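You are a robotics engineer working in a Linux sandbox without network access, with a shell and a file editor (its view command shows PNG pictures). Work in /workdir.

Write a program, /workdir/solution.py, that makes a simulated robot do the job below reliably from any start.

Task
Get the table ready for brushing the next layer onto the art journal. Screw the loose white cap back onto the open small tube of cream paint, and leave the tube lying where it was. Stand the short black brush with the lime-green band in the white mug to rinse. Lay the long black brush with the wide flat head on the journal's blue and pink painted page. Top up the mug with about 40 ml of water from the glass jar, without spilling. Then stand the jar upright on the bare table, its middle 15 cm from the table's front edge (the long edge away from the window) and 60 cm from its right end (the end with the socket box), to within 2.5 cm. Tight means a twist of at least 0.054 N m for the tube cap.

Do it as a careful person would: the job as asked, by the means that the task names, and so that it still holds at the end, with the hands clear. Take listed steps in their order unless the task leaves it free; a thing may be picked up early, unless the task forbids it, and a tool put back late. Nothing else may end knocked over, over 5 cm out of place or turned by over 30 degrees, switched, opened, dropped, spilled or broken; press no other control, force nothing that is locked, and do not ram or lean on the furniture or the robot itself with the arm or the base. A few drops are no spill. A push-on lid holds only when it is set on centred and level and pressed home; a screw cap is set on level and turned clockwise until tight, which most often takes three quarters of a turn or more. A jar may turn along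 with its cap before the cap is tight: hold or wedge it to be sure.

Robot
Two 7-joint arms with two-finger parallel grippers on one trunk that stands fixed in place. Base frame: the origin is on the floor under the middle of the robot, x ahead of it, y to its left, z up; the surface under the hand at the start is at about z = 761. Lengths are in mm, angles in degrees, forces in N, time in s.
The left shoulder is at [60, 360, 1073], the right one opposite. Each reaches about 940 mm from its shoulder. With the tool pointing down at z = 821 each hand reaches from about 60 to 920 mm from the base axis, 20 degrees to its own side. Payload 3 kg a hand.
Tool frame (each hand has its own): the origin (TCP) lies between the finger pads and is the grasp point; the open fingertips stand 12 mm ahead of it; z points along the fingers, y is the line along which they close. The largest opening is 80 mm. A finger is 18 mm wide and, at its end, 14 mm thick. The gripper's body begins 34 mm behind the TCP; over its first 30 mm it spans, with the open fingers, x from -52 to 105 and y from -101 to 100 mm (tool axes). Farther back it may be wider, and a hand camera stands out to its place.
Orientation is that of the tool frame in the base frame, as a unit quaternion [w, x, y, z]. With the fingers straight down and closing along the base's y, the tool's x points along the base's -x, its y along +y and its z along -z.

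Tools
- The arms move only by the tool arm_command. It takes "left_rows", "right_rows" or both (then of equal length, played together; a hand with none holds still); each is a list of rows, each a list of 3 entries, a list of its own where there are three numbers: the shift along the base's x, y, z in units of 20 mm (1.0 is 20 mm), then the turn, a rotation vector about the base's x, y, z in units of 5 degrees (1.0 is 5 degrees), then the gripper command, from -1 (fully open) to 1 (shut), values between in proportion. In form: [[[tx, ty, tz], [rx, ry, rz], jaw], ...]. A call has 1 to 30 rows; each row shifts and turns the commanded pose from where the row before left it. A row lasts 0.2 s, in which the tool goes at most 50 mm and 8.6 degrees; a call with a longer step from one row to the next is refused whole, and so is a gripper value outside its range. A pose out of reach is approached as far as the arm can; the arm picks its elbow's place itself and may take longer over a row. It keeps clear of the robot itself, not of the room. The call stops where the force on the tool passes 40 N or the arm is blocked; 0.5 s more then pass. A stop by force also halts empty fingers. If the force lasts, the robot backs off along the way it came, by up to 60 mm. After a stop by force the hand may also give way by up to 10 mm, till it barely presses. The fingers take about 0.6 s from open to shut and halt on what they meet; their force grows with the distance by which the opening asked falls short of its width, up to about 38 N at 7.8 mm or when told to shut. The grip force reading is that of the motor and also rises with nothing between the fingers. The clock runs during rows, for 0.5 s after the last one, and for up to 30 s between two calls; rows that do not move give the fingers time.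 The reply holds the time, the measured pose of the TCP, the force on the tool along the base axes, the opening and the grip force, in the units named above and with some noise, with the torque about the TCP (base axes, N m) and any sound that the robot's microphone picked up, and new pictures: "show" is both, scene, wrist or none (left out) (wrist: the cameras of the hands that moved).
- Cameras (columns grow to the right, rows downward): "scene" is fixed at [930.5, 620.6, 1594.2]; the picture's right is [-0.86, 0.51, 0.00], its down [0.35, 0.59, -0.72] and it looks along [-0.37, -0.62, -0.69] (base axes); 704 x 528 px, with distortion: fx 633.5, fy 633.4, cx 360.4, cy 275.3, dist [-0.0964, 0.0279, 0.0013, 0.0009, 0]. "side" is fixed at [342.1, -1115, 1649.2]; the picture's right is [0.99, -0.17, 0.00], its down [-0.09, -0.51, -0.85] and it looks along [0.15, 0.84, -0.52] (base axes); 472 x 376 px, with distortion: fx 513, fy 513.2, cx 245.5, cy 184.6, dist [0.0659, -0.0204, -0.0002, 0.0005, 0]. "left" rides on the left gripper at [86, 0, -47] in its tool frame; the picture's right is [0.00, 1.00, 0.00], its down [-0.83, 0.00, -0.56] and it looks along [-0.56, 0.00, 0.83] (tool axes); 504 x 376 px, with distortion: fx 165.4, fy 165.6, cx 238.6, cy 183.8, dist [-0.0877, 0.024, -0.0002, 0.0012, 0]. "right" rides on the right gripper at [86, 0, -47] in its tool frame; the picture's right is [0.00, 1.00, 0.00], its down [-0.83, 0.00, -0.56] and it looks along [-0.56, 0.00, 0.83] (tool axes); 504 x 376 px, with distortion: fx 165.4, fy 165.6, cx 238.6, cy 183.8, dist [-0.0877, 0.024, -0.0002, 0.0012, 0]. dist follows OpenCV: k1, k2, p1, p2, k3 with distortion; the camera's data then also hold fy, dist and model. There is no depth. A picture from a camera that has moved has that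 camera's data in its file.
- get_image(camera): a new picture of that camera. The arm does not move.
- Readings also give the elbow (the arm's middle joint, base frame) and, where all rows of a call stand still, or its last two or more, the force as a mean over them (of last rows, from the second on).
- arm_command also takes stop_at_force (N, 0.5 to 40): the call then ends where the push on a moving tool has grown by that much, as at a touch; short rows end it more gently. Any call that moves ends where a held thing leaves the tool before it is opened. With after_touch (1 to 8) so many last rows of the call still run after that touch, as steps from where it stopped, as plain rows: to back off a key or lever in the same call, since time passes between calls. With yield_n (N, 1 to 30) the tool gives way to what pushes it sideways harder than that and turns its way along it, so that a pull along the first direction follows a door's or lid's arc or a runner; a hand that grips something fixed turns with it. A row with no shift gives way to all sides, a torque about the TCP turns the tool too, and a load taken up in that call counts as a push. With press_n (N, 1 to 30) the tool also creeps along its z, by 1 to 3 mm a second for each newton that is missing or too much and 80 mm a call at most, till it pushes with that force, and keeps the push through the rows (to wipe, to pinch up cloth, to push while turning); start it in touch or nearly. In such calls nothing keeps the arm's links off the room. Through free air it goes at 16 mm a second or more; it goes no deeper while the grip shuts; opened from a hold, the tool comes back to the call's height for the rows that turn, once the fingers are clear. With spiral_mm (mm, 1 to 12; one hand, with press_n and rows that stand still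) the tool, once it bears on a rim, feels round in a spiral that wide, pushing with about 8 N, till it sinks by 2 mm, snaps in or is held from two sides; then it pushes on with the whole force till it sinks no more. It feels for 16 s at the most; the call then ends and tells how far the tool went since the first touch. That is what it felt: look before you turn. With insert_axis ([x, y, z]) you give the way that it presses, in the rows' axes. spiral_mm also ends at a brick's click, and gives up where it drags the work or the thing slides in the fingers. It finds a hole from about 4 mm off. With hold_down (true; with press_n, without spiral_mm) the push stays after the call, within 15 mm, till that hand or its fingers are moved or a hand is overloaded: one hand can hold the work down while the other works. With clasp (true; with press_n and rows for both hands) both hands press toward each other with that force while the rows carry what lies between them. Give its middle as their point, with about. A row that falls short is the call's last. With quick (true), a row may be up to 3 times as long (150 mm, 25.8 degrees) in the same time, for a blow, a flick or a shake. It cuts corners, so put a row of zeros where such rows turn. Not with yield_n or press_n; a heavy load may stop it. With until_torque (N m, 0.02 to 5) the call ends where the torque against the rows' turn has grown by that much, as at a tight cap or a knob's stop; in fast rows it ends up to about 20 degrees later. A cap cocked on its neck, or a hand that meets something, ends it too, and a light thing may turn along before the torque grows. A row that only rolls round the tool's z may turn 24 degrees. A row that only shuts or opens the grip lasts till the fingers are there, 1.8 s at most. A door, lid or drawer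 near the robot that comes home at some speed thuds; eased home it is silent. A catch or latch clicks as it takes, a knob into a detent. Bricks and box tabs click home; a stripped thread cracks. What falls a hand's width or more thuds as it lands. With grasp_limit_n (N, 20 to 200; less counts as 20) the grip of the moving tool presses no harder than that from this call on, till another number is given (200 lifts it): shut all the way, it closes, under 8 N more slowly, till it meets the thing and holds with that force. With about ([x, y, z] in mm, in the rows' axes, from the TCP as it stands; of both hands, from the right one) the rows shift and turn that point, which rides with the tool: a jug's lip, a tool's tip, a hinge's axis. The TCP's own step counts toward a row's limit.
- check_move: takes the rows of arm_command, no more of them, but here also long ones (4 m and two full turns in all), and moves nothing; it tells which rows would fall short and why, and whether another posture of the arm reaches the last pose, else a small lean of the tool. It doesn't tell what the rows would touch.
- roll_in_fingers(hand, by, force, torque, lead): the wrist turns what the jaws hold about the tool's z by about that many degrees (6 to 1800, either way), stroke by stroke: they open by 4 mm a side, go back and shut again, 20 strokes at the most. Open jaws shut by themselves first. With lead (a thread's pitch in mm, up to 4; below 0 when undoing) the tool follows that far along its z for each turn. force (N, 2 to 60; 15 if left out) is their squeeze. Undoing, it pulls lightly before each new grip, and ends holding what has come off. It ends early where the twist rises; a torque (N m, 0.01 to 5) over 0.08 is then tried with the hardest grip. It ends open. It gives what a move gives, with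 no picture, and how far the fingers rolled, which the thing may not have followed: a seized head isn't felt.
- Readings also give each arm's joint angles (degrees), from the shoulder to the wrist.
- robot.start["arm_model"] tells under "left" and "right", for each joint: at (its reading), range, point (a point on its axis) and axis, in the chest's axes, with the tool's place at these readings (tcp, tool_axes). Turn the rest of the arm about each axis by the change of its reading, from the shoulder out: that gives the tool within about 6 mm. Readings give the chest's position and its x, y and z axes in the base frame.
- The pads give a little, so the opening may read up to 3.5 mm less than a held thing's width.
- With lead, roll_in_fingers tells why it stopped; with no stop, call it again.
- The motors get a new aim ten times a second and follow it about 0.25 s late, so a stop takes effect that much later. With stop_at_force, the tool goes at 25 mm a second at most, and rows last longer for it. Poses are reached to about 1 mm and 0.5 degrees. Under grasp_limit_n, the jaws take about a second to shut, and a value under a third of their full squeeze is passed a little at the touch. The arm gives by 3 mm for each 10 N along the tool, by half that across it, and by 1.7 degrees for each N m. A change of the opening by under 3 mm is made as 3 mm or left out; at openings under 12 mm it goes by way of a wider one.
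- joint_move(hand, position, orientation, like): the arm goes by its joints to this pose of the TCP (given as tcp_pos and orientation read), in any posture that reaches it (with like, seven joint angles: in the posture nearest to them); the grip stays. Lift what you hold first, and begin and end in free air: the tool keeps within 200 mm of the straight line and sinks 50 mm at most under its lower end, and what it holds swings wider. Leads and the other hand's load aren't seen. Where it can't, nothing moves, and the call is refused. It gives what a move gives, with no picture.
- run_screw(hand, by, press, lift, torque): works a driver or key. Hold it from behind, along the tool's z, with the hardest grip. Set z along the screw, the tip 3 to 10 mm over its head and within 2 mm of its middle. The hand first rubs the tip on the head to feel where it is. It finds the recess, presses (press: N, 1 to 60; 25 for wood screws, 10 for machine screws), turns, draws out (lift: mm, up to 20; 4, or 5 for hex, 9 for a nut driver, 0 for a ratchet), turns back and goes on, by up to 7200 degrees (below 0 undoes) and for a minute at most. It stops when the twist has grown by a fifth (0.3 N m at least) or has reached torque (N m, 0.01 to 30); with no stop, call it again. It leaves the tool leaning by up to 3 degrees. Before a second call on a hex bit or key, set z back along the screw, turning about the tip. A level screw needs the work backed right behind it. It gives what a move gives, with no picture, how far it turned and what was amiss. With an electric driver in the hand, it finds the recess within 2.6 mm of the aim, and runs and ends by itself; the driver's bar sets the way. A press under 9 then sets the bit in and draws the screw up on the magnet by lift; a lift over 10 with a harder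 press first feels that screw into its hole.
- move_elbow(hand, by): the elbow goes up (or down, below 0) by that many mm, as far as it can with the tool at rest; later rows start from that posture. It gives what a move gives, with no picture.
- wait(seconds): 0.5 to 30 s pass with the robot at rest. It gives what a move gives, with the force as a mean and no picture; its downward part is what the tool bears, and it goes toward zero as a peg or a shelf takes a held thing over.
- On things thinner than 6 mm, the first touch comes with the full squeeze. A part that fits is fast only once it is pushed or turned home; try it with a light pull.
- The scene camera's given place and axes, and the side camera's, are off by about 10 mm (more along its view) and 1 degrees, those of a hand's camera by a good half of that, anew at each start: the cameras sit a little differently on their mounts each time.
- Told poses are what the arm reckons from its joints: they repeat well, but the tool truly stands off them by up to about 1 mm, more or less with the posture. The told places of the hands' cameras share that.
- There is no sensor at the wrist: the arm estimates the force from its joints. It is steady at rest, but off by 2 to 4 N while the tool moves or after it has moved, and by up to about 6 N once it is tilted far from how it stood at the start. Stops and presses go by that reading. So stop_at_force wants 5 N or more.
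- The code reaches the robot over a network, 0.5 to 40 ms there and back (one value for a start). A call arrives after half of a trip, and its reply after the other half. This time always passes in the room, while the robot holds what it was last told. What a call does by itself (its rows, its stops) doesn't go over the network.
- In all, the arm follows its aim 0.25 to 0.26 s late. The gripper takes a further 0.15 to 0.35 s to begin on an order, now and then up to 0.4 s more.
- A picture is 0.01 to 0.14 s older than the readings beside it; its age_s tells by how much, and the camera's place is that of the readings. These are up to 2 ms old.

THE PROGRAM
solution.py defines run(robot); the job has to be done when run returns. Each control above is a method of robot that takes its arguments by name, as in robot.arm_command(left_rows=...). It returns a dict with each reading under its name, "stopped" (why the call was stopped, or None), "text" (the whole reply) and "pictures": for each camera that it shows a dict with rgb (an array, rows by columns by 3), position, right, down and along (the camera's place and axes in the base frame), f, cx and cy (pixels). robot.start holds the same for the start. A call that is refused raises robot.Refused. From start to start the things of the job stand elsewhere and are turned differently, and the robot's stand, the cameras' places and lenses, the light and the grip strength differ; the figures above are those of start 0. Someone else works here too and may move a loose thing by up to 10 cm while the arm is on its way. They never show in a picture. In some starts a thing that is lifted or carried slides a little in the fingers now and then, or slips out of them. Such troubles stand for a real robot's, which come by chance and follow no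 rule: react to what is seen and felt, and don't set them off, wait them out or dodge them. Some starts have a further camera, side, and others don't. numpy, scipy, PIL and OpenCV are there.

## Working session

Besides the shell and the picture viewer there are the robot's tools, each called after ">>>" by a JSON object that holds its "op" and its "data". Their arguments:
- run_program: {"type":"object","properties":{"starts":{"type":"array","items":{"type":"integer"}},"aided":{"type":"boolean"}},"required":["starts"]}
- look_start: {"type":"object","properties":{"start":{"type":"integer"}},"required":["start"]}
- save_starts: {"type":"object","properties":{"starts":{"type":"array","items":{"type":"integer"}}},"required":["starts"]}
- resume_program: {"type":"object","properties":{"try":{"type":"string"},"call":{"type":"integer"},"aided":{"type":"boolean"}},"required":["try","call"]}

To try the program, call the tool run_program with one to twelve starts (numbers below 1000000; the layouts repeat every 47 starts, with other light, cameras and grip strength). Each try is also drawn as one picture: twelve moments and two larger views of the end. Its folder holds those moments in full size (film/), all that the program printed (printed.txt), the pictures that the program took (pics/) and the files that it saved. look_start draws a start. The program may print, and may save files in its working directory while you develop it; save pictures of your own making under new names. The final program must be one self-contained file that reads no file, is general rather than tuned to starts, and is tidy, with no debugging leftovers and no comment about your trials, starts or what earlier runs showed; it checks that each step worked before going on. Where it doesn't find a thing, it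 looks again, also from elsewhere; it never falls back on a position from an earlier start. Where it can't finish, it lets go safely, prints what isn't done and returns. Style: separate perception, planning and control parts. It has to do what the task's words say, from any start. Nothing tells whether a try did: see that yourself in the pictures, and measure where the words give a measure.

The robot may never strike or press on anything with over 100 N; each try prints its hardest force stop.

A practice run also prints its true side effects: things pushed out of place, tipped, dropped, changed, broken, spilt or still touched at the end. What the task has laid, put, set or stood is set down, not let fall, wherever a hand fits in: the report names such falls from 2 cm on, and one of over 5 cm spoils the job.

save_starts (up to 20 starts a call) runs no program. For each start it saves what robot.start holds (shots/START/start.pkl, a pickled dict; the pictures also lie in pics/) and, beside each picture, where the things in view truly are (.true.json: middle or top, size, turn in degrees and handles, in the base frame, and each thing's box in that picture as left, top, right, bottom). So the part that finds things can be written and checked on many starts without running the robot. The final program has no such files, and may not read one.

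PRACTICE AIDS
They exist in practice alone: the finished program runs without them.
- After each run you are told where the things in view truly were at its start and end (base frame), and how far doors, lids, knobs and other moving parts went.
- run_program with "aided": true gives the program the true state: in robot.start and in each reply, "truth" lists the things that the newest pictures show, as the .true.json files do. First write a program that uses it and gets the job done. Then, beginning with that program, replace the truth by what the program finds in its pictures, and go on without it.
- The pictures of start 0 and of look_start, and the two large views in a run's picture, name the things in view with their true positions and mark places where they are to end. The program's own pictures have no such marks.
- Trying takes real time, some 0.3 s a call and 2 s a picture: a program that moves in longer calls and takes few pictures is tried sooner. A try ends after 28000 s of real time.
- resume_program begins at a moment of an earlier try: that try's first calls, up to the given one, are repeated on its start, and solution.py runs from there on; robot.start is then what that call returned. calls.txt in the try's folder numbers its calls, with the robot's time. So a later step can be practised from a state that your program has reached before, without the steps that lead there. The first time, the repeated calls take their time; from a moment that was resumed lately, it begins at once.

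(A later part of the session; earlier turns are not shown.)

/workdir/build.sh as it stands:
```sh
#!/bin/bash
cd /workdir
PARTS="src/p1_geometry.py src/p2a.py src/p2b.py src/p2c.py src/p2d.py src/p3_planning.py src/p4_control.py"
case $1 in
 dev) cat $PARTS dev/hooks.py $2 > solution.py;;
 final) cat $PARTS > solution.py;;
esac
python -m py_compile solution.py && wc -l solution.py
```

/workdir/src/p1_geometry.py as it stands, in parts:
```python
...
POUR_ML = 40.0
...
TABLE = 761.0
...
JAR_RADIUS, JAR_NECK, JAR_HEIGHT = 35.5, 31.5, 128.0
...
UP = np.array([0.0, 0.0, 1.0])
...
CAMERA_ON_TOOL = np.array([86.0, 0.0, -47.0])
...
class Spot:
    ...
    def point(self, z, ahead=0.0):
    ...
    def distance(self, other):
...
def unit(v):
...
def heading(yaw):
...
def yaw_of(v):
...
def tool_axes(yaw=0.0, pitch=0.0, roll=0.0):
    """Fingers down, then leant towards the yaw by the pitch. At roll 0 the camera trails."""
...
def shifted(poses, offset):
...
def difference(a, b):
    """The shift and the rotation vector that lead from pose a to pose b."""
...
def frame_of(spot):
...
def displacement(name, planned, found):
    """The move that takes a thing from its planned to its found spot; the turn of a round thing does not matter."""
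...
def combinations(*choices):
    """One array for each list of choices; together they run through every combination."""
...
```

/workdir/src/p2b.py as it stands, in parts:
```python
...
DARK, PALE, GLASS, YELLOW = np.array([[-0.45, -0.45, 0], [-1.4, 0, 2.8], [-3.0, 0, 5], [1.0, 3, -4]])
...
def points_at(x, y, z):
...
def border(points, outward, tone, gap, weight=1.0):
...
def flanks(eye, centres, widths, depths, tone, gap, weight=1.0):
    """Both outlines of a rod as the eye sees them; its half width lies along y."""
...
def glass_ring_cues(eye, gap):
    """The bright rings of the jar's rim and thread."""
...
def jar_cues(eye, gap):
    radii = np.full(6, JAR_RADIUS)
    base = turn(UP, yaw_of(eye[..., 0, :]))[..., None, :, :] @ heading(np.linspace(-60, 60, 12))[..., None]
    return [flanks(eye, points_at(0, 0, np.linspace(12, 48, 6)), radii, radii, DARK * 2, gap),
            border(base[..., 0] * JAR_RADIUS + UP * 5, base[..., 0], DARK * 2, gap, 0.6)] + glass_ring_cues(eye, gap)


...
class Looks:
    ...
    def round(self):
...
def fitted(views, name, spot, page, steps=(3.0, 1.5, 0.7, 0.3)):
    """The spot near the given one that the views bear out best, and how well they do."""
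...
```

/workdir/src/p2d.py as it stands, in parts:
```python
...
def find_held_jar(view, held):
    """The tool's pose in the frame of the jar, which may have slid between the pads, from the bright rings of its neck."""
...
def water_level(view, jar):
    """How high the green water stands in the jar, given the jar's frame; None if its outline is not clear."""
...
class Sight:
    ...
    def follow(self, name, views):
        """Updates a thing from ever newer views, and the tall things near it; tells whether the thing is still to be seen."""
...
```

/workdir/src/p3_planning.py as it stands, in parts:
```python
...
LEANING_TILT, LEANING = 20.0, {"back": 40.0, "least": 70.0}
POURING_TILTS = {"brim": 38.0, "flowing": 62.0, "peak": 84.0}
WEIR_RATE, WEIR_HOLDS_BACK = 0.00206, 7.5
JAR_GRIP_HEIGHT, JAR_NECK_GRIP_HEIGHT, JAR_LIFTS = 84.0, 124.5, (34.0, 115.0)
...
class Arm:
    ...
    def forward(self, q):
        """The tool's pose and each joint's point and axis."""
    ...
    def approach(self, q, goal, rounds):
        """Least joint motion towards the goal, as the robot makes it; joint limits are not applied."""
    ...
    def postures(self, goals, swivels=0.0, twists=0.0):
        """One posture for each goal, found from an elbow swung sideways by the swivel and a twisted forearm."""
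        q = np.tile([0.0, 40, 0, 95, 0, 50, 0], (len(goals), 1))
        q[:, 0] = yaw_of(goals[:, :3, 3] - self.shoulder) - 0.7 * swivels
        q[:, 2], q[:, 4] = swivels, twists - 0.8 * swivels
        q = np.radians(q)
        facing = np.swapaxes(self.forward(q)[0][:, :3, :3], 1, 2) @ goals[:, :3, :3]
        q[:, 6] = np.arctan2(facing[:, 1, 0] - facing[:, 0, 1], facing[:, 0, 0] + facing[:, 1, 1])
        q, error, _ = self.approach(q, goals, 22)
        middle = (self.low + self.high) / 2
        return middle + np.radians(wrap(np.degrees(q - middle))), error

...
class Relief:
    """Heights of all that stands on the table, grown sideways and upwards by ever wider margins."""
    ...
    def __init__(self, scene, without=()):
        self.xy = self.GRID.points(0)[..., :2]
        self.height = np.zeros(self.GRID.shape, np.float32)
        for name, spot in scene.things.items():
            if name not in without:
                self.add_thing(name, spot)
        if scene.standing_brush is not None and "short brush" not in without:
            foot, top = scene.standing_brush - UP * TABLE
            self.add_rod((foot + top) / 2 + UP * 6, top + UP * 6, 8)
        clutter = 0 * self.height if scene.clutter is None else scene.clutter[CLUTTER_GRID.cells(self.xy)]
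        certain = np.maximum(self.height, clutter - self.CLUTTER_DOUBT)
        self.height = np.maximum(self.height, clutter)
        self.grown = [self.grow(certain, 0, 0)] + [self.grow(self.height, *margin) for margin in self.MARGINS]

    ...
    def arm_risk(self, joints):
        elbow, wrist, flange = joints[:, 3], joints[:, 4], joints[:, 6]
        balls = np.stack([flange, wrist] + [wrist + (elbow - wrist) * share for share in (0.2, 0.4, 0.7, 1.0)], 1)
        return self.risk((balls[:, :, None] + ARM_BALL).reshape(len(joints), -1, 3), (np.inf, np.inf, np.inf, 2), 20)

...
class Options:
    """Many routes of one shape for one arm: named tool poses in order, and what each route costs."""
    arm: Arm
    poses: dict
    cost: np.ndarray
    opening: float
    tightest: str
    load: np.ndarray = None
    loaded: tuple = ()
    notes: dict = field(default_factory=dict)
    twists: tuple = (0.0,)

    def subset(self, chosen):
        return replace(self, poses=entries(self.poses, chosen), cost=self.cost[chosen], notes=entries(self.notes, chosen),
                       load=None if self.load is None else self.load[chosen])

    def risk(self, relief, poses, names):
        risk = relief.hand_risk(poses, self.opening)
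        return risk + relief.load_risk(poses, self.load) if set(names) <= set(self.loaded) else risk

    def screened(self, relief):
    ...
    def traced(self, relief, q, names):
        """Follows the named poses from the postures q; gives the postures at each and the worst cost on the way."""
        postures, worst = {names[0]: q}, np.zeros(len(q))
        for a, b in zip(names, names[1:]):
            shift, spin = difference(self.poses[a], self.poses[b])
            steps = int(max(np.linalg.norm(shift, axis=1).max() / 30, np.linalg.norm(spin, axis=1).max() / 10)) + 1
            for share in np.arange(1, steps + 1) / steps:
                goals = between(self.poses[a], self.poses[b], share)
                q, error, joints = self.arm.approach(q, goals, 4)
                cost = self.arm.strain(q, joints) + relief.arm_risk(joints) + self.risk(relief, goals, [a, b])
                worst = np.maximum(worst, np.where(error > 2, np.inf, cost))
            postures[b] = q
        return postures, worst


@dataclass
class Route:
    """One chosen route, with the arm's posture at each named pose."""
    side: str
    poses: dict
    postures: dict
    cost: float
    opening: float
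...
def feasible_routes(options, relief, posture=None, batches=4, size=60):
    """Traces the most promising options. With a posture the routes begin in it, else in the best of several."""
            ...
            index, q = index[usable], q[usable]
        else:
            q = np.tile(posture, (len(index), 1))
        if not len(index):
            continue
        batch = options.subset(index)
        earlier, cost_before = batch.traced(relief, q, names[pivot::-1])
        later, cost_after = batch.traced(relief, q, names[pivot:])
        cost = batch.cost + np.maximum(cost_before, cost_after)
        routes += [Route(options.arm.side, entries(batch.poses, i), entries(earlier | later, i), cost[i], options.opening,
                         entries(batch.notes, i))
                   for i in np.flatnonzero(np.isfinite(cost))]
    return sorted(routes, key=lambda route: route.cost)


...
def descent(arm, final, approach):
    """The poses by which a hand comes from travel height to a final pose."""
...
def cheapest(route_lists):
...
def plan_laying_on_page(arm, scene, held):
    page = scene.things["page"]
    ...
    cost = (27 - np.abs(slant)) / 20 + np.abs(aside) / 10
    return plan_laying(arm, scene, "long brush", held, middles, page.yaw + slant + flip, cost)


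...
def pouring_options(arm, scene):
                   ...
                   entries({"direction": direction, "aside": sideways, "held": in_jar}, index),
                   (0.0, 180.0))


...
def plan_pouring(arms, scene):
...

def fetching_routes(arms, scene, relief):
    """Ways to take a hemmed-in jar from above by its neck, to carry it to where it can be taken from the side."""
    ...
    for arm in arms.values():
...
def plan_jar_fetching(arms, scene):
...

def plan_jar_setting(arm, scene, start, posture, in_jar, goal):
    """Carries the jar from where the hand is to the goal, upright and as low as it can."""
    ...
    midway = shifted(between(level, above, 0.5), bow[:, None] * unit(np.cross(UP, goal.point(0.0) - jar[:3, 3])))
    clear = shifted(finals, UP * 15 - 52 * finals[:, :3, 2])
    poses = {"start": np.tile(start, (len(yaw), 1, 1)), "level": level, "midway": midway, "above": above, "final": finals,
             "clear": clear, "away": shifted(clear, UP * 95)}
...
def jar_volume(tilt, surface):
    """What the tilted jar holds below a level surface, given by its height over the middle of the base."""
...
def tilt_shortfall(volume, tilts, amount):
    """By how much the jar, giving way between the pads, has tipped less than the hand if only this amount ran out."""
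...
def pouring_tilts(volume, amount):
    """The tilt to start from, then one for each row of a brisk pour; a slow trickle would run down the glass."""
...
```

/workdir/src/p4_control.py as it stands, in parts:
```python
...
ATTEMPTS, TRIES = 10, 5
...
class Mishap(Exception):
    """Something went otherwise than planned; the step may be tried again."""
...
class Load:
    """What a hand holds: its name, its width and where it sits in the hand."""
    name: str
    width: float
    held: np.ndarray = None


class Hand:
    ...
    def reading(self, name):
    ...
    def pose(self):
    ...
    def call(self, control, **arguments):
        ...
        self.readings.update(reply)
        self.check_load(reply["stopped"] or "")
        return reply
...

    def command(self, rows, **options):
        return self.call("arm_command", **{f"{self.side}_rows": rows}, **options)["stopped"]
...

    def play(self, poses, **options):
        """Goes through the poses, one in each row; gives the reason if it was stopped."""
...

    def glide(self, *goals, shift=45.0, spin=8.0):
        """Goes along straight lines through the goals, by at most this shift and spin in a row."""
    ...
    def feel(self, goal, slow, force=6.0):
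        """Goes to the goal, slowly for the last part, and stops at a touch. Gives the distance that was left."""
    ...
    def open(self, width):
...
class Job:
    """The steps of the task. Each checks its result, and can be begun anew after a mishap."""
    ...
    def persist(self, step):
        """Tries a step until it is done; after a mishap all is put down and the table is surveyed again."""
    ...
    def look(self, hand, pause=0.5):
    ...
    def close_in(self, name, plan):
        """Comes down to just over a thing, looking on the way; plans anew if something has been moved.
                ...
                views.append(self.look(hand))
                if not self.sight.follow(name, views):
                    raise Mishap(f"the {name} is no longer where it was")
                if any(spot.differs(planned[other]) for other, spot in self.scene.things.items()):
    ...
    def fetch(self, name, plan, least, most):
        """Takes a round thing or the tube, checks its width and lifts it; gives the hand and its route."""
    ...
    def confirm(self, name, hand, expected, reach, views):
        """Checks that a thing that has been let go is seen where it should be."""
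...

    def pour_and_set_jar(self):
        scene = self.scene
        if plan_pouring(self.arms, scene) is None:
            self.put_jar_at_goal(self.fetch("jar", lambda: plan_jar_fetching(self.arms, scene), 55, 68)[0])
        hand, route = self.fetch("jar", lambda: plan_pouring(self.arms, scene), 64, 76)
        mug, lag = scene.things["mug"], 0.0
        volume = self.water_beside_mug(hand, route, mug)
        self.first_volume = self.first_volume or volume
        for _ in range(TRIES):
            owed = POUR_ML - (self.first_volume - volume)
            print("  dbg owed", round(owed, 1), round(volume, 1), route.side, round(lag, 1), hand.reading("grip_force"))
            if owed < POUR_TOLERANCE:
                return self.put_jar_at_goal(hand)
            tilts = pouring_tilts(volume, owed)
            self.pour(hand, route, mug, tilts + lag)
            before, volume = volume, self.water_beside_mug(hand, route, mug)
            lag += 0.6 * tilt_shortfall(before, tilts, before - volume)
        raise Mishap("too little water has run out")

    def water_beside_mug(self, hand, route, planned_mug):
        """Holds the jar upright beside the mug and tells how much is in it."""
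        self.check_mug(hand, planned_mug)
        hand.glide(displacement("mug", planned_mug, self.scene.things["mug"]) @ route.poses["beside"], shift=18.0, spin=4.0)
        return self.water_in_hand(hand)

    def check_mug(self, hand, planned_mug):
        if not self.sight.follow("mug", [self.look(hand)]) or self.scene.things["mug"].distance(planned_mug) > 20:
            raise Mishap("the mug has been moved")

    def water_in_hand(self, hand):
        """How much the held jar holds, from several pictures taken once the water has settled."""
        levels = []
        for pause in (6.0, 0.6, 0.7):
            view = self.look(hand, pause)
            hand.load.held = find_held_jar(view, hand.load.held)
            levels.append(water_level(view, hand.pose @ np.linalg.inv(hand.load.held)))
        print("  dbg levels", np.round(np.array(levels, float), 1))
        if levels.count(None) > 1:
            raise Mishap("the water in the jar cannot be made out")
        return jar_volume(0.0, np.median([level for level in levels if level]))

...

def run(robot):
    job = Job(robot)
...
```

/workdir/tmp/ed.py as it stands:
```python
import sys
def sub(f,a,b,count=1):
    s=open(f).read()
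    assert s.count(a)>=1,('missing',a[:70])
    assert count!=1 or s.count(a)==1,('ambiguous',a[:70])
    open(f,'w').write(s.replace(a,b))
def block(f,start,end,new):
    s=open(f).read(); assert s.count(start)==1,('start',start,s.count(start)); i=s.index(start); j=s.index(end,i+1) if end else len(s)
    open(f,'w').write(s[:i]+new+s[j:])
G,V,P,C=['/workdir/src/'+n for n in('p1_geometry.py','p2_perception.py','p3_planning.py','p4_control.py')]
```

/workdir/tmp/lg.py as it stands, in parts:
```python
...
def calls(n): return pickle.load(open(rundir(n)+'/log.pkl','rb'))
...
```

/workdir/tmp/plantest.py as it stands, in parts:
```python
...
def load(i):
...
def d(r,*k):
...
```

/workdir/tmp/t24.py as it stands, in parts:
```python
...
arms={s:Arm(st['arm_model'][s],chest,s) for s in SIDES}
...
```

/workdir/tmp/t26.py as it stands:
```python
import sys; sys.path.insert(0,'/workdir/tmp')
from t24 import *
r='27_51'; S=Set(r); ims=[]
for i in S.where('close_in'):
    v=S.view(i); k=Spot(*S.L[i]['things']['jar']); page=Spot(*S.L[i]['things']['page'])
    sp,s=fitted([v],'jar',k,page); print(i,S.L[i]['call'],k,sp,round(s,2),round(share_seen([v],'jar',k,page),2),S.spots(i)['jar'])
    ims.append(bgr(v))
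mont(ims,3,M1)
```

View /workdir/tmp/m1.png

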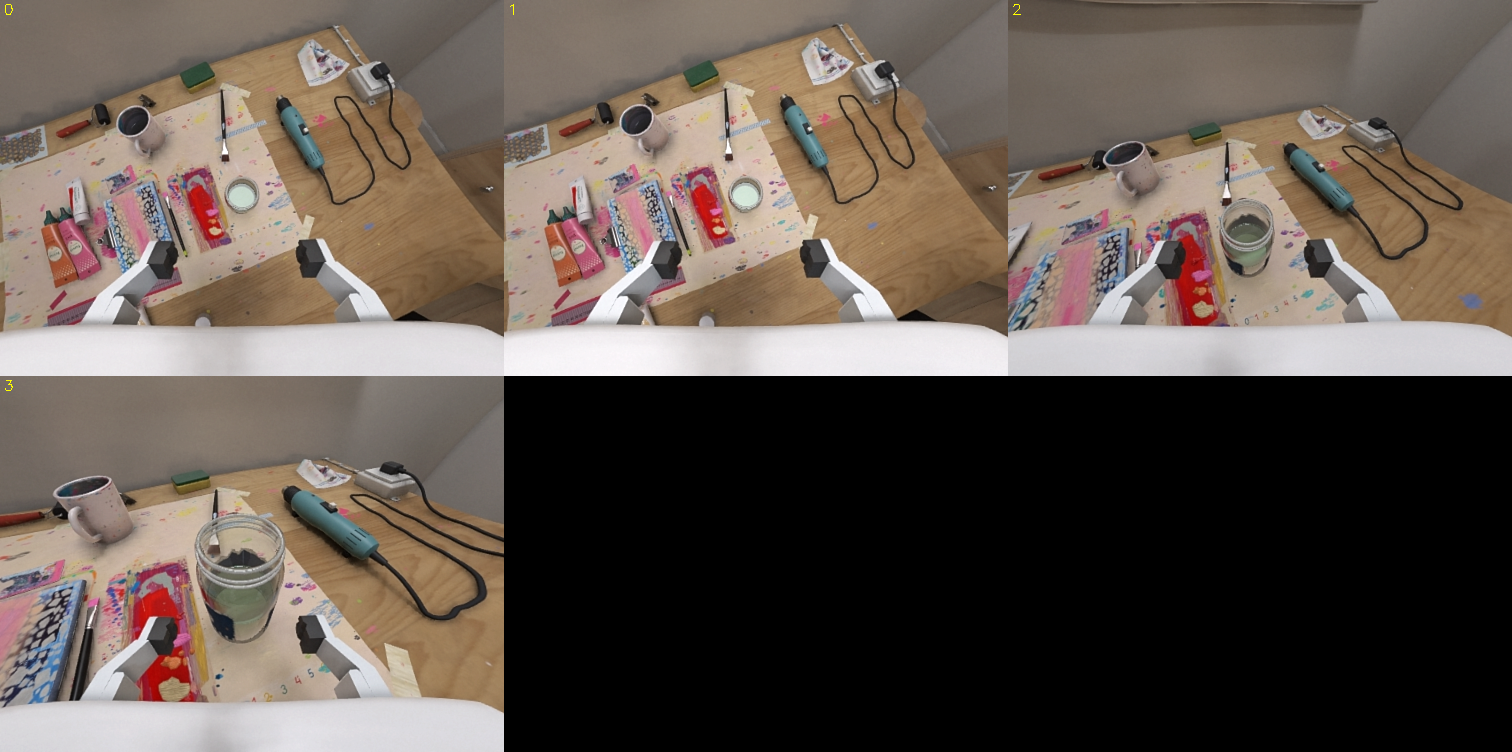

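```bash
cd /workdir; cat > tmp/t27.py <<'E'
import sys; sys.path.insert(0,'/workdir/tmp')
from t24 import *
D=[]
for r in ['24_0','24_7','24_49','25_0','25_11','25_5','25_58','25_63','25_7','27_0','27_48','27_50','27_51','27_53','27_55','27_59','23_47','23_54','23_56','23_60','23_66']:
    prev=None
    for c,n,k,rr in calls(r):
        if n=='arm_command' and prev and not rr['stopped'] and 'press_n' not in k:
            side='left' if 'left_rows' in k else 'right'; rows=k[side+'_rows']; arm=arms[side]
            if np.abs([a+b for a,b,_ in rows]).sum()>3:
                D.append((r,c,side,np.radians(prev[side+'_joint angles']),rows,np.radians(rr[side+'_joint angles'])))
        if n!='get_image': prev=rr
pickle.dump(D,open('/workdir/tmp/moves.pkl','wb')); print(len(D))
def sim(arm,q,rows):
    q=q[None]; P=arm.forward(q)[0][0]; near=99
    for a,b,_ in rows:
        P=pose(P[:3,3]+20*np.array(a),Rotation.from_rotvec(np.radians(5*np.array(b))).as_matrix()@P[:3,:3])
        q=arm.approach(q,P[None],4)[0]; near=min(near,np.degrees(np.minimum(q-arm.low,arm.high-q)).min())
    return q[0],near
R=[]
for r,c,side,q0,rows,q1 in D:
    q,near=sim(arms[side],q0,rows); R.append((np.abs(np.degrees(q-q1)).max(),near,r,c,np.degrees(q0).round(),np.degrees(q1).round(),np.degrees(q1-q).round()))
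e=np.array([x[:2] for x in R])
for lo,hi in((-99,5),(5,10),(10,15),(15,25),(25,99)):
    m=(e[:,1]>=lo)&(e[:,1]<hi); print(lo,hi,m.sum(),np.percentile(e[m,0],[50,90,100]).round(1) if m.any() else '')
for x in sorted(R,key=lambda x:-x[0])[:16]: print(round(x[1]),*x[2:])
E
python tmp/t27.py
```

```text
908
-99 5 13 [ 1.6 37.1 84.2]
5 10 4 [1.4 3.2 3.7]
10 15 36 [ 0.8  9.5 54.3]
15 25 189 [ 1.  3. 72.]
25 99 666 [0.6 1.7 6.2]
-3 27_0 91 [  43.   53.  -27.   80. -160.   27.  -12.] [  40.   55.  -29.   73.  -98.    9. -109.] [ -7. -42.  84.  39.  -6.  45. -79.]
16 23_56 81 [-70.  27.  69. 155. -63.  29.  16.] [ -8.  28.  61. 105. -27.  63.  23.] [ 72.  57. -56.   0. -57.  -1.  36.]
11 23_47 81 [-67.  25.  74. 160. -64.  27.  26.] [-13.  21.  66. 114. -23.  59.  24.] [ 54.  46. -44.   0. -50.  -1.  34.]
-10 27_0 77 [  50.   86.  -81.   38. -126.  -25.  -25.] [  48.   90.  -90.   33. -119.  -29.  -24.] [ -4.  -9.  21. -14. -37.   5.  17.]
-10 25_0 73 [  48.   87.  -80.   34. -132.  -26.  -19.] [  48.   87.  -81.   33. -131.  -27.  -20.] [  6.  -9.  35.   8. -36.   9.  -0.]
12 24_49 66 [ 152.   34. -127.  136.   27.   64.    9.] [131.  24. -95. 148.  38.  34.   5.] [ -4.   8.   5.  -1.  14.   4. -10.]
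13 24_0 66 [ 151.   38. -132.  140.   29.   65.    1.] [ 134.   27. -101.  153.   43.   34.   -4.] [-6.  7.  7. -1. 12.  4. -8.]
11 23_66 133 [ 149.   55. -137.  149.   35.   79.  -25.] [ 139.   48. -106.  161.   60.   55.  -34.] [-5. 10.  6. -1.  9.  8. -6.]
11 23_66 216 [ 150.   55. -137.  149.   35.   79.  -25.] [ 139.   47. -106.  161.   60.   55.  -34.] [-5.  9.  6. -1.  9.  8. -6.]
5 25_0 74 [  48.   87.  -81.   33. -131.  -27.  -20.] [  46.   55.  -31.   79. -158.   25.  -10.] [-6. -4.  8.  1.  1.  2. -9.]
19 24_0 103 [ 89.  19. -54. 152.  46.  15.  -8.] [124.  16. -92. 154.  33.  24.   2.] [-2.  4.  3. -1.  8.  2. -6.]
11 23_56 260 [ 25.  64. -25.  72. 153.  48.  40.] [ 20.  73. -17.  54. 148.  39.  40.] [-4. -1.  8. -1. -4. -2. -4.]
18 23_66 273 [ 70.  12. -38. 154.  21.  10.  12.] [ 84.  -4. -61. 155. -19.  21.  40.] [-7.  1.  7.  0.  3. -1. -2.]
28 23_56 77 [ 49.  17. -19. 142.   5.  15.  26.] [ -31.   19.   51.  142.  100.   50. -156.] [ 6. -3. -6. -0.  1.  3.  1.]
13 24_49 106 [118.  17. -81. 149.  31.  26.  10.] [ 145.   39. -122.  135.   34.   67.    4.] [-6.  5.  4. -1.  6.  3. -4.]
27 24_7 69 [117.  11. -91. 146.  17.  28.  11.] [ 78.  23. -48. 144.  43.  18.  -7.] [ 5.  2. -4. -1.  6.  2. -4.]
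```

```bash
cd /workdir; sed -n '/^def tool_axes/,/^$/p' src/p1_geometry.py; sed -n '/^class Scene/,/^$/p' src/p1_geometry.py; sed -n 176,186p src/p3_planning.py; python - <<'E'
import sys; sys.path.insert(0,'tmp')
from ed import *
B='/workdir/src/p2b.py'
sub(P,'(np.inf, np.inf, np.inf, 2), 20)','(np.inf, np.inf, np.inf, 2), 10)')
sub(P,'''    twists: tuple = (0.0,)
''','''    twists: tuple = (0.0,)
    drifts: tuple = ()
''')
sub(P,'''            postures[b] = q
        return postures, worst
''','''            postures[b] = q
        return postures, worst

    def cost_if_drifting(self, relief, q):
        """The worst cost, up to a bound, should the elbow stand swung aside by the drifts from the postures q."""
        names, worst = list(self.poses), np.zeros(len(q))
        for drift in self.drifts:
            swung = self.arm.approach(q + np.radians(drift * ELBOW_SWING), self.poses[names[0]], 4)[0]
            worst = np.maximum(worst, self.traced(relief, swung, names)[1])
        return worst.clip(None, 5)
''')
sub(P,'''        cost = batch.cost + np.maximum(cost_before, cost_after)
''','''        cost = np.maximum(cost_before, cost_after)
        usable = np.isfinite(cost)
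        if usable.any():
            cost[usable] = np.maximum(cost[usable], batch.subset(usable).cost_if_drifting(relief, earlier[names[0]][usable]))
        cost += batch.cost
''')
sub(P,'''                   for i in np.flatnonzero(np.isfinite(cost))]''','''                   for i in np.flatnonzero(usable)]''')
sub(P,'''        q[:, 0] = yaw_of(goals[:, :3, 3] - self.shoulder) - 0.7 * swivels
        q[:, 2], q[:, 4] = swivels, twists - 0.8 * swivels
        q = np.radians(q)
''','''        q[:, 0], q[:, 4] = yaw_of(goals[:, :3, 3] - self.shoulder), twists
        q = np.radians(q + np.multiply.outer(swivels, ELBOW_SWING))
''')
sub(P,'''WEIR_RATE,''','''ELBOW_SWING = np.array([-0.7, 0, 1, 0, -0.8, 0, 0])
WEIR_RATE,''')
sub(P,'''                   (0.0, 180.0))''','''                   twists=(0.0, 180.0), drifts=(-10.0, 10.0))''')
sub(P,'''def fetching_routes(arms''','''def plan_look_into_jar(arms, scene):
    """Brings a hand's camera straight over the jar's mouth."""
    eye, routes = scene.things["jar"].point(TABLE + JAR_HEIGHT + PEERING_HEIGHT), []
    for arm in arms.values():
        swerve, pitch = combinations(np.arange(-180.0, 180, 30), [0.0, 15, 30])
        axes = tool_axes(yaw_of(eye - arm.shoulder) + swerve, pitch, 180)
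        finals = pose(eye - axes @ CAMERA_ON_TOOL, axes)
        routes.append(feasible_routes(Options(arm, descent(arm, finals, shifted(finals, UP * 30)), np.abs(pitch - 15) / 50, 80, "final"),
                                      Relief(scene)))
    return cheapest(routes)


def fetching_routes(arms''')
sub(P,'''WEIR_RATE, WEIR_HOLDS''','''PEERING_HEIGHT = 55.0
WEIR_RATE, WEIR_HOLDS''')
sub(B,'''    return [flanks(eye, points_at(0, 0, np.linspace(12, 48, 6)), radii, radii, DARK * 2, gap),
            border(base[..., 0] * JAR_RADIUS + UP * 5, base[..., 0], DARK * 2, gap, 0.6)] + glass_ring_cues(eye, gap)''',
'''    from_aside = np.clip(np.mean(np.hypot(eye[..., 0], eye[..., 1]) / eye[..., 2]) / 0.3, 0.1, 1)
    return [flanks(eye, points_at(0, 0, np.linspace(12, 48, 6)), radii, radii, DARK * 2, gap, from_aside),
            border(base[..., 0] * JAR_RADIUS + UP * 5, base[..., 0], DARK * 2, gap, 0.6 * from_aside)] + glass_ring_cues(eye, gap)''')
E
python tmp/t26.py; cat > tmp/t28.py <<'E'
import sys; sys.path.insert(0,'/workdir/tmp')
from plantest import *
for i in map(int,sys.argv[1:]):
    sc,arms=load(i); sc.things.pop('short brush'); sc.things['long brush']=replace(sc.things['page'],yaw=27.)
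    t=time.time(); r=plan_pouring(arms,sc); t=time.time()-t; l=plan_look_into_jar(arms,sc); sc.things['jar']=sc.jar_goal; l2=plan_look_into_jar(arms,sc)
    print(i,'--' if r is None else f"{r.side[0]} c{r.cost:.1f} ob{90-abs(yaw_of(r.notes['held'][:3,2])):.0f} p{np.degrees(np.arccos(-r.notes['held'][2,2])):.0f} {np.degrees(r.postures['leaning']).round()} {t:.0f}s",d(l),d(l2),flush=True)
E
export OMP_NUM_THREADS=1 OPENBLAS_NUM_THREADS=1; (python tmp/t28.py $(seq 0 16) > tmp/o1 & python tmp/t28.py $(seq 17 33) > tmp/o2; wait); cat tmp/o1 tmp/o2
```

```text
def tool_axes(yaw=0.0, pitch=0.0, roll=0.0):
    """Fingers down, then leant towards the yaw by the pitch. At roll 0 the camera trails."""
    return turn(UP, yaw) @ turn([0, -1, 0], pitch) @ TOOL_DOWN @ turn(UP, roll)

class Scene:
    """All that is known of the table."""
    things: dict = field(default_factory=dict)
    clutter: np.ndarray = None
    capped: bool = False
    standing_brush: np.ndarray = None
    jar_goal: Spot = None

        return self.risk((balls[:, :, None] + ARM_BALL).reshape(len(joints), -1, 3), (np.inf, np.inf, np.inf, 2), 20)

    def is_free(self, points):
        return np.isinf(self.grown[-1][self.GRID.cells(points)]).all(-1)


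@dataclass
class Options:
    """Many routes of one shape for one arm: named tool poses in order, and what each route costs."""
    arm: Arm
    poses: dict
11 50 Spot(x=637.7, y=-150.89999999999998, yaw=0.0) Spot(x=638.5, y=-153.2, yaw=0.0) 0.23 1.0 Spot(x=638.0, y=-153.0, yaw=0.0)
23 99 Spot(x=637.7, y=-150.89999999999998, yaw=0.0) Spot(x=638.5, y=-153.2, yaw=0.0) 0.24 1.0 Spot(x=638.0, y=-153.0, yaw=0.0)
24 102 Spot(x=637.7, y=-150.89999999999998, yaw=0.0) Spot(x=637.7, y=-153.09999999999997, yaw=0.0) 0.46 1.0 Spot(x=638.0, y=-153.0, yaw=0.0)
25 105 Spot(x=638.0, y=-153.2, yaw=0.0) Spot(x=637.3, y=-153.59999999999997, yaw=0.0) 0.36 1.0 Spot(x=638.0, y=-153.0, yaw=0.0)
0 r c5.0 ob30 p90 [  42.   69.  -30.   54. -137.   16.  -28.] 3s l c0.0 p15  l c0.0 p15 
1 r c4.8 ob30 p76 [ 25.  60. -20.  66. 132.  21.  40.] 2s r c0.0 p15  l c0.0 p15 
2 l c4.5 ob30 p76 [  13.   58.   25.   71. -136.   24.  -39.] 9s l c0.0 p15  l c0.0 p15 
3 r c4.6 ob30 p90 [ 27.  64. -14.  62. 144.  34.  24.] 3s r c0.0 p15  l c0.0 p15 
4 r c4.6 ob30 p90 [  23.   65.   13.   59. -143.   32.  -24.] 4s l c0.0 p15  l c0.0 p15 
5 l c4.6 ob30 p90 [  21.   66.   10.   56. -140.   30.  -24.] 3s l c0.0 p15  l c0.0 p15 
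6 l c4.8 ob30 p76 [  22.   68.   18.   53. -122.   18.  -51.] 6s l c0.0 p15  l c0.0 p15 
7 r c4.7 ob30 p90 [ 25.  64. -14.  61. 144.  34.  24.] 2s r c0.0 p15  l c0.0 p15 
8 r c4.8 ob30 p90 [  32.   48.  -16.   89. -125.   41.  -44.] 5s r c0.0 p15  l c0.0 p15 
9 r c4.9 ob30 p83 [ 38.  56. -31.  80. 148.  37.  30.] 2s r c0.0 p15  l c0.0 p15 
10 r c4.8 ob30 p76 [  11.   45.   16.   91. -118.   44.  -69.] 4s r c0.0 p15  l c0.0 p15 
11 r c4.8 ob30 p76 [  15.   68.   19.   53. -122.   18.  -51.] 2s r c0.0 p15  l c0.0 p15 
12 r c4.7 ob30 p83 [ 23.  61. -18.  65. 140.  28.  31.] 5s r c0.0 p15  l c0.0 p15 
13 r c5.2 ob30 p90 [  38.   51.  -11.   84. -103.   54.  -59.] 4s r c0.0 p15  l c0.0 p15 
14 r c4.9 ob30 p90 [  22.   54.    9.   79. -131.   47.  -57.] 4s r c0.0 p15  l c0.0 p15 
15 r c4.8 ob30 p76 [  13.   42.   18.   97. -120.   46.  -66.] 8s r c0.0 p15  l c0.0 p15 
16 r c4.7 ob30 p76 [  14.   51.   26.   85. -121.   48.  -75.] 4s r c0.0 p15  l c0.0 p15 
17 r c5.0 ob30 p76 [ 34.  51. -27.  86. 125.  44.  37.] 2s r c0.0 p15  l c0.0 p15 
18 r c4.8 ob30 p76 [ 26.  55. -23.  77. 121.  41.  40.] 2s r c0.0 p15  l c0.0 p15 
19 r c4.8 ob30 p90 [ 26.  60. -17.  71. 129.  52.  32.] 2s r c0.0 p15  l c0.0 p15 
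20 l c4.6 ob30 p90 [  21.   66.    9.   56. -140.   30.  -24.] 3s l c0.0 p15  l c0.0 p15 
21 l c4.4 ob30 p76 [  -3.   56.   43.   89. -145.   36.  -40.] 6s l c0.0 p15  l c0.0 p15 
22 r c4.8 ob30 p83 [ 35.  58. -24.  73. 144.  32.  30.] 5s r c0.0 p15  l c0.0 p15 
23 r c4.9 ob30 p76 [ 32.  56. -26.  75. 138.  26.  37.] 3s r c0.0 p15  l c0.0 p15 
24 r c4.8 ob30 p76 [ 28.  63. -18.  61. 128.  19.  43.] 2s r c0.0 p15  l c0.0 p15 
25 r c4.8 ob30 p83 [ 35.  59. -22.  71. 143.  31.  30.] 2s r c0.0 p15  l c0.0 p15 
26 r c4.8 ob30 p76 [   2.   57.   24.   72. -136.   24.  -37.] 4s r c0.0 p15  l c0.0 p15 
27 r c4.7 ob30 p90 [ 26.  63. -16.  65. 127.  50.  34.] 3s r c0.0 p15  l c0.0 p15 
28 r c4.8 ob30 p76 [ 26.  55. -23.  77. 121.  41.  40.] 2s r c0.0 p15  l c0.0 p15 
29 r c5.0 ob30 p76 [ 34.  51. -27.  86. 125.  44.  37.] 3s l c0.0 p15  l c0.0 p15 
30 -- l c0.0 p15  l c0.0 p15 
31 r c4.9 ob30 p90 [  36.   68.  -42.   64. -142.   17.  -12.] 2s r c0.0 p15  l c0.0 p15 
32 r c4.8 ob30 p76 [  13.   42.   18.   97. -120.   46.  -66.] 4s r c0.0 p15  l c0.0 p15 
33 r c4.8 ob30 p76 [ 28.  58. -23.  71. 119.  39.  44.] 2s r c0.0 p15  l c0.0 p15 
```

```bash
cd /workdir; python - <<'E'
import sys; sys.path.insert(0,'tmp')
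from ed import *
sub(C,'''    """What a hand holds: its name, its width and where it sits in the hand."""
    name: str
    width: float
    held: np.ndarray = None
''','''    """What a hand holds: its name, its width, where it sits in the hand and whether it has slid far from there."""
    name: str
    width: float
    held: np.ndarray = None
    slid: bool = False
''')
block(C,'''        self.check_load(reply["stopped"] or "")''','''    def command(self''','''        if "left the tool" in (reply.get("stopped") or ""):
            self.readings.update(self.robot.wait(seconds=1.5))
            self.check_load()
            raise Mishap(reply["stopped"])
        self.check_load()
        return reply

    def check_load(self):
        """Notices a load that has left the fingers, or that they have caught again where it is narrower."""
        load = self.load
        if load and self.width < 0.6 * load.width - 1:
            self.load = None
            raise Mishap(f"the {load.name} slipped out of the fingers")
        if load and self.width < load.width - 6:
            self.load = replace(load, width=self.width, slid=True)
            raise Mishap(f"the {load.name} slid in the fingers")

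''')
block(C,'''    def play(self, poses''','''    def glide(self''','''    def rows_through(self, poses):
        poses = np.array([self.pose, *poses])
        return [[(shift / 20).tolist(), (spin / 5).tolist(), self.jaw] for shift, spin in zip(*difference(poses[:-1], poses[1:]))]

    def can_play(self, poses):
        return "every row is in reach" in self.call("check_move", **{f"{self.side}_rows": self.rows_through(poses)})["text"]

    def play(self, poses, **options):
        """Goes through the poses, one in each row; gives the reason if it was stopped."""
        self.parked, rows = False, self.rows_through(poses)
        for first in range(0, len(rows), 30):
            stopped = self.command(rows[first:first + 30], **options)
            if stopped:
                return stopped
        return None

''')
sub(C,'''                if not self.sight.follow(name, views):
                    raise Mishap(f"the {name} is no longer where it was")''','''                if not self.sight.follow(name, views) and stage != "entry":
                    raise Mishap(f"the {name} is no longer where it was")''')
block(C,'''    def pour_and_set_jar(self):''','''def run(robot):''','''    def pour_and_set_jar(self):
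        """Pours and stands the jar in its place, then looks how much has run out; pours again if it was too little."""
        scene, lag, volume = self.scene, 0.0, self.water_in_jar()
        self.first_volume = self.first_volume or volume
        for _ in range(TRIES):
            owed = POUR_ML - (self.first_volume - volume)
            print("  dbg owed", round(owed, 1), round(volume, 1), round(lag, 1))
            if owed < POUR_TOLERANCE:
                if scene.things["jar"].distance(scene.jar_goal) > 12:
                    self.move_jar_to_goal()
                return
            tilts = pouring_tilts(volume, owed)
            self.pour(tilts + lag)
            before, volume = volume, self.water_in_jar()
            lag += 0.6 * tilt_shortfall(before, tilts, before - volume)
        raise Mishap("too little water has run out")

    def water_in_jar(self):
        """How much the standing jar holds, from pictures taken straight down into it."""
        hand, route, correction = self.close_in("jar", lambda: plan_look_into_jar(self.arms, self.scene))
        levels = []
        for step in (30, 15, 0):
            hand.glide(shifted(correction @ route.poses["final"], UP * step))
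            view = self.look(hand, 1.0)
            jar = fitted([view], "jar", self.scene.things["jar"], None)[0]
            levels.append(water_level(view, shifted(frame_of(jar), UP * TABLE)))
        hand.glide(route.poses["above"])
        print("  dbg levels", np.round(np.array(levels, float), 1))
        if levels.count(None) > 1:
            raise Mishap("the water in the jar cannot be made out")
        return jar_volume(0.0, np.median([level for level in levels if level]))

    def move_jar_to_goal(self):
        self.put_jar_at_goal(self.fetch("jar", lambda: plan_jar_fetching(self.arms, self.scene), 55, 68)[0])

    def pour(self, tilts):
        scene = self.scene
        if plan_pouring(self.arms, scene) is None:
            self.move_jar_to_goal()
        hand, route = self.fetch("jar", lambda: plan_pouring(self.arms, scene), 64, 76)
        mug = scene.things["mug"]
        self.check_mug(hand, mug)
        beside = displacement("mug", mug, scene.things["mug"]) @ route.poses["beside"]
        hand.glide(beside, shift=18.0, spin=4.0)
        try:
            self.tip_jar(hand, route, mug, tilts)
        finally:
            if hand.load:
                hand.glide(beside, shift=18.0, spin=4.0)
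        self.put_jar_at_goal(hand)

    def check_mug(self, hand, planned_mug):
        view = self.look(hand)
        hand.load.held = find_held_jar(view, hand.load.held)
        if not self.sight.follow("mug", [view]) or self.scene.things["mug"].distance(planned_mug) > 20:
            raise Mishap("the mug has been moved")

    def tip_jar(self, hand, route, planned_mug, tilts):
        """Tips the jar to just short of its brim, checks the mug, the grip and the reach once more, and pours briskly."""
        def holding(tilts, **where):
            return tipped_jar(self.scene, route.notes["direction"], np.array(tilts), hand.load.held, route.notes["aside"], **where)

        hand.glide(holding(LEANING_TILT, **LEANING), shift=12.0, spin=3.0)
        self.check_mug(hand, planned_mug)
        try:
            hand.glide(*holding(np.linspace(LEANING_TILT, tilts[0], 3)[1:]), shift=10.0, spin=2.5)
            hand.load.held = find_held_jar(self.look(hand), hand.load.held)
            print("  dbg pour", hand.side, hand.reading("grip_force"), (hand.load.held - route.notes["held"])[:3, 3].round(1))
            if not hand.can_play(holding(tilts[1:])) or hand.play(holding(tilts[1:])):
                raise Mishap("the arm could not make the pour")
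        finally:
            if hand.load:
                hand.glide(*holding(np.linspace(tilts[0], LEANING_TILT, 3)[:2]), holding(LEANING_TILT, **LEANING), shift=12.0, spin=4.0)

    def put_jar_at_goal(self, hand):
        """Carries the jar to its place; if it has slid or there is no safe way, stands it down where it is."""
        scene = self.scene
        route = not hand.load.slid and plan_jar_setting(hand.arm, scene, hand.pose, hand.posture, hand.load.held, scene.jar_goal)
        if not route:
            self.stand_jar(hand, shifted(hand.pose, UP * (TABLE + JAR_GRIP_HEIGHT - hand.pose[2, 3])))
            raise Mishap("the jar had to be stood down on the way")
        hand.glide(*(route.poses[stage] for stage in ("level", "midway", "above")), shift=20.0, spin=4.0)
        final = route.poses["final"] @ np.linalg.inv(hand.load.held) @ find_held_jar(self.look(hand), hand.load.held)
        hand.glide(shifted(final, UP * 20), shift=12.0, spin=4.0)
        self.stand_jar(hand, final)
        views = [self.look(hand)]
        hand.glide(route.poses["away"])
        self.confirm("jar", hand, scene.jar_goal, 12, views + [self.look(hand)])

    @staticmethod
    def stand_jar(hand, final):
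        """Lowers the jar till it touches, making sure of an early touch with more force, and lets it go."""
        if hand.feel(shifted(final, -UP * 8), slow=18, force=5.0) > 14:
            hand.feel(shifted(final, -UP * 8), slow=18, force=8.0)
        hand.open(80)
        hand.glide(backed_off(hand.pose), shift=12.0)


''')
sub(P,'''    clear = shifted(finals, UP * 15 - 52 * finals[:, :3, 2])
''','''    clear = backed_off(finals)
''')
sub(P,'''def plan_jar_setting(''','''def backed_off(grips):
    return shifted(grips, UP * 15 - 52 * grips[..., :3, 2])


def plan_jar_setting(''')
E
cat > tmp/exp_spill.py <<'E'
_tj=tipped_jar; _pour=Job.tip_jar
def pour2(self,hand,route,mug,tilts):
    global tipped_jar
    sh=hand.arm.shoulder; m=self.scene.things['mug'].point(0.)
    off=-heading(route.notes["direction"])*85+UP*15
    d=lambda p:np.linalg.norm((p-sh)[:2]); off=off-unit((m-sh)*[1,1,0])*max(0,d(m+off)-d(m))
    tipped_jar=lambda *a,**k: shifted(_tj(*a,**k),off)
    try: _pour(self,hand,route,mug,tilts)
    finally: tipped_jar=_tj
Job.tip_jar=pour2
POUR_TOLERANCE=25
import builtins
def print(*a,**k):
    if a and 'found' in str(a[0]) and 'dbg' in str(a[0]): return
    builtins.print(*a,**k)
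def _run(robot):
    global ATTEMPTS
    ATTEMPTS=3
    job=Job(robot); job.persist(job.pour_and_set_jar)
E
./build.sh dev tmp/exp_spill.py
```

```text
2234 solution.py
```

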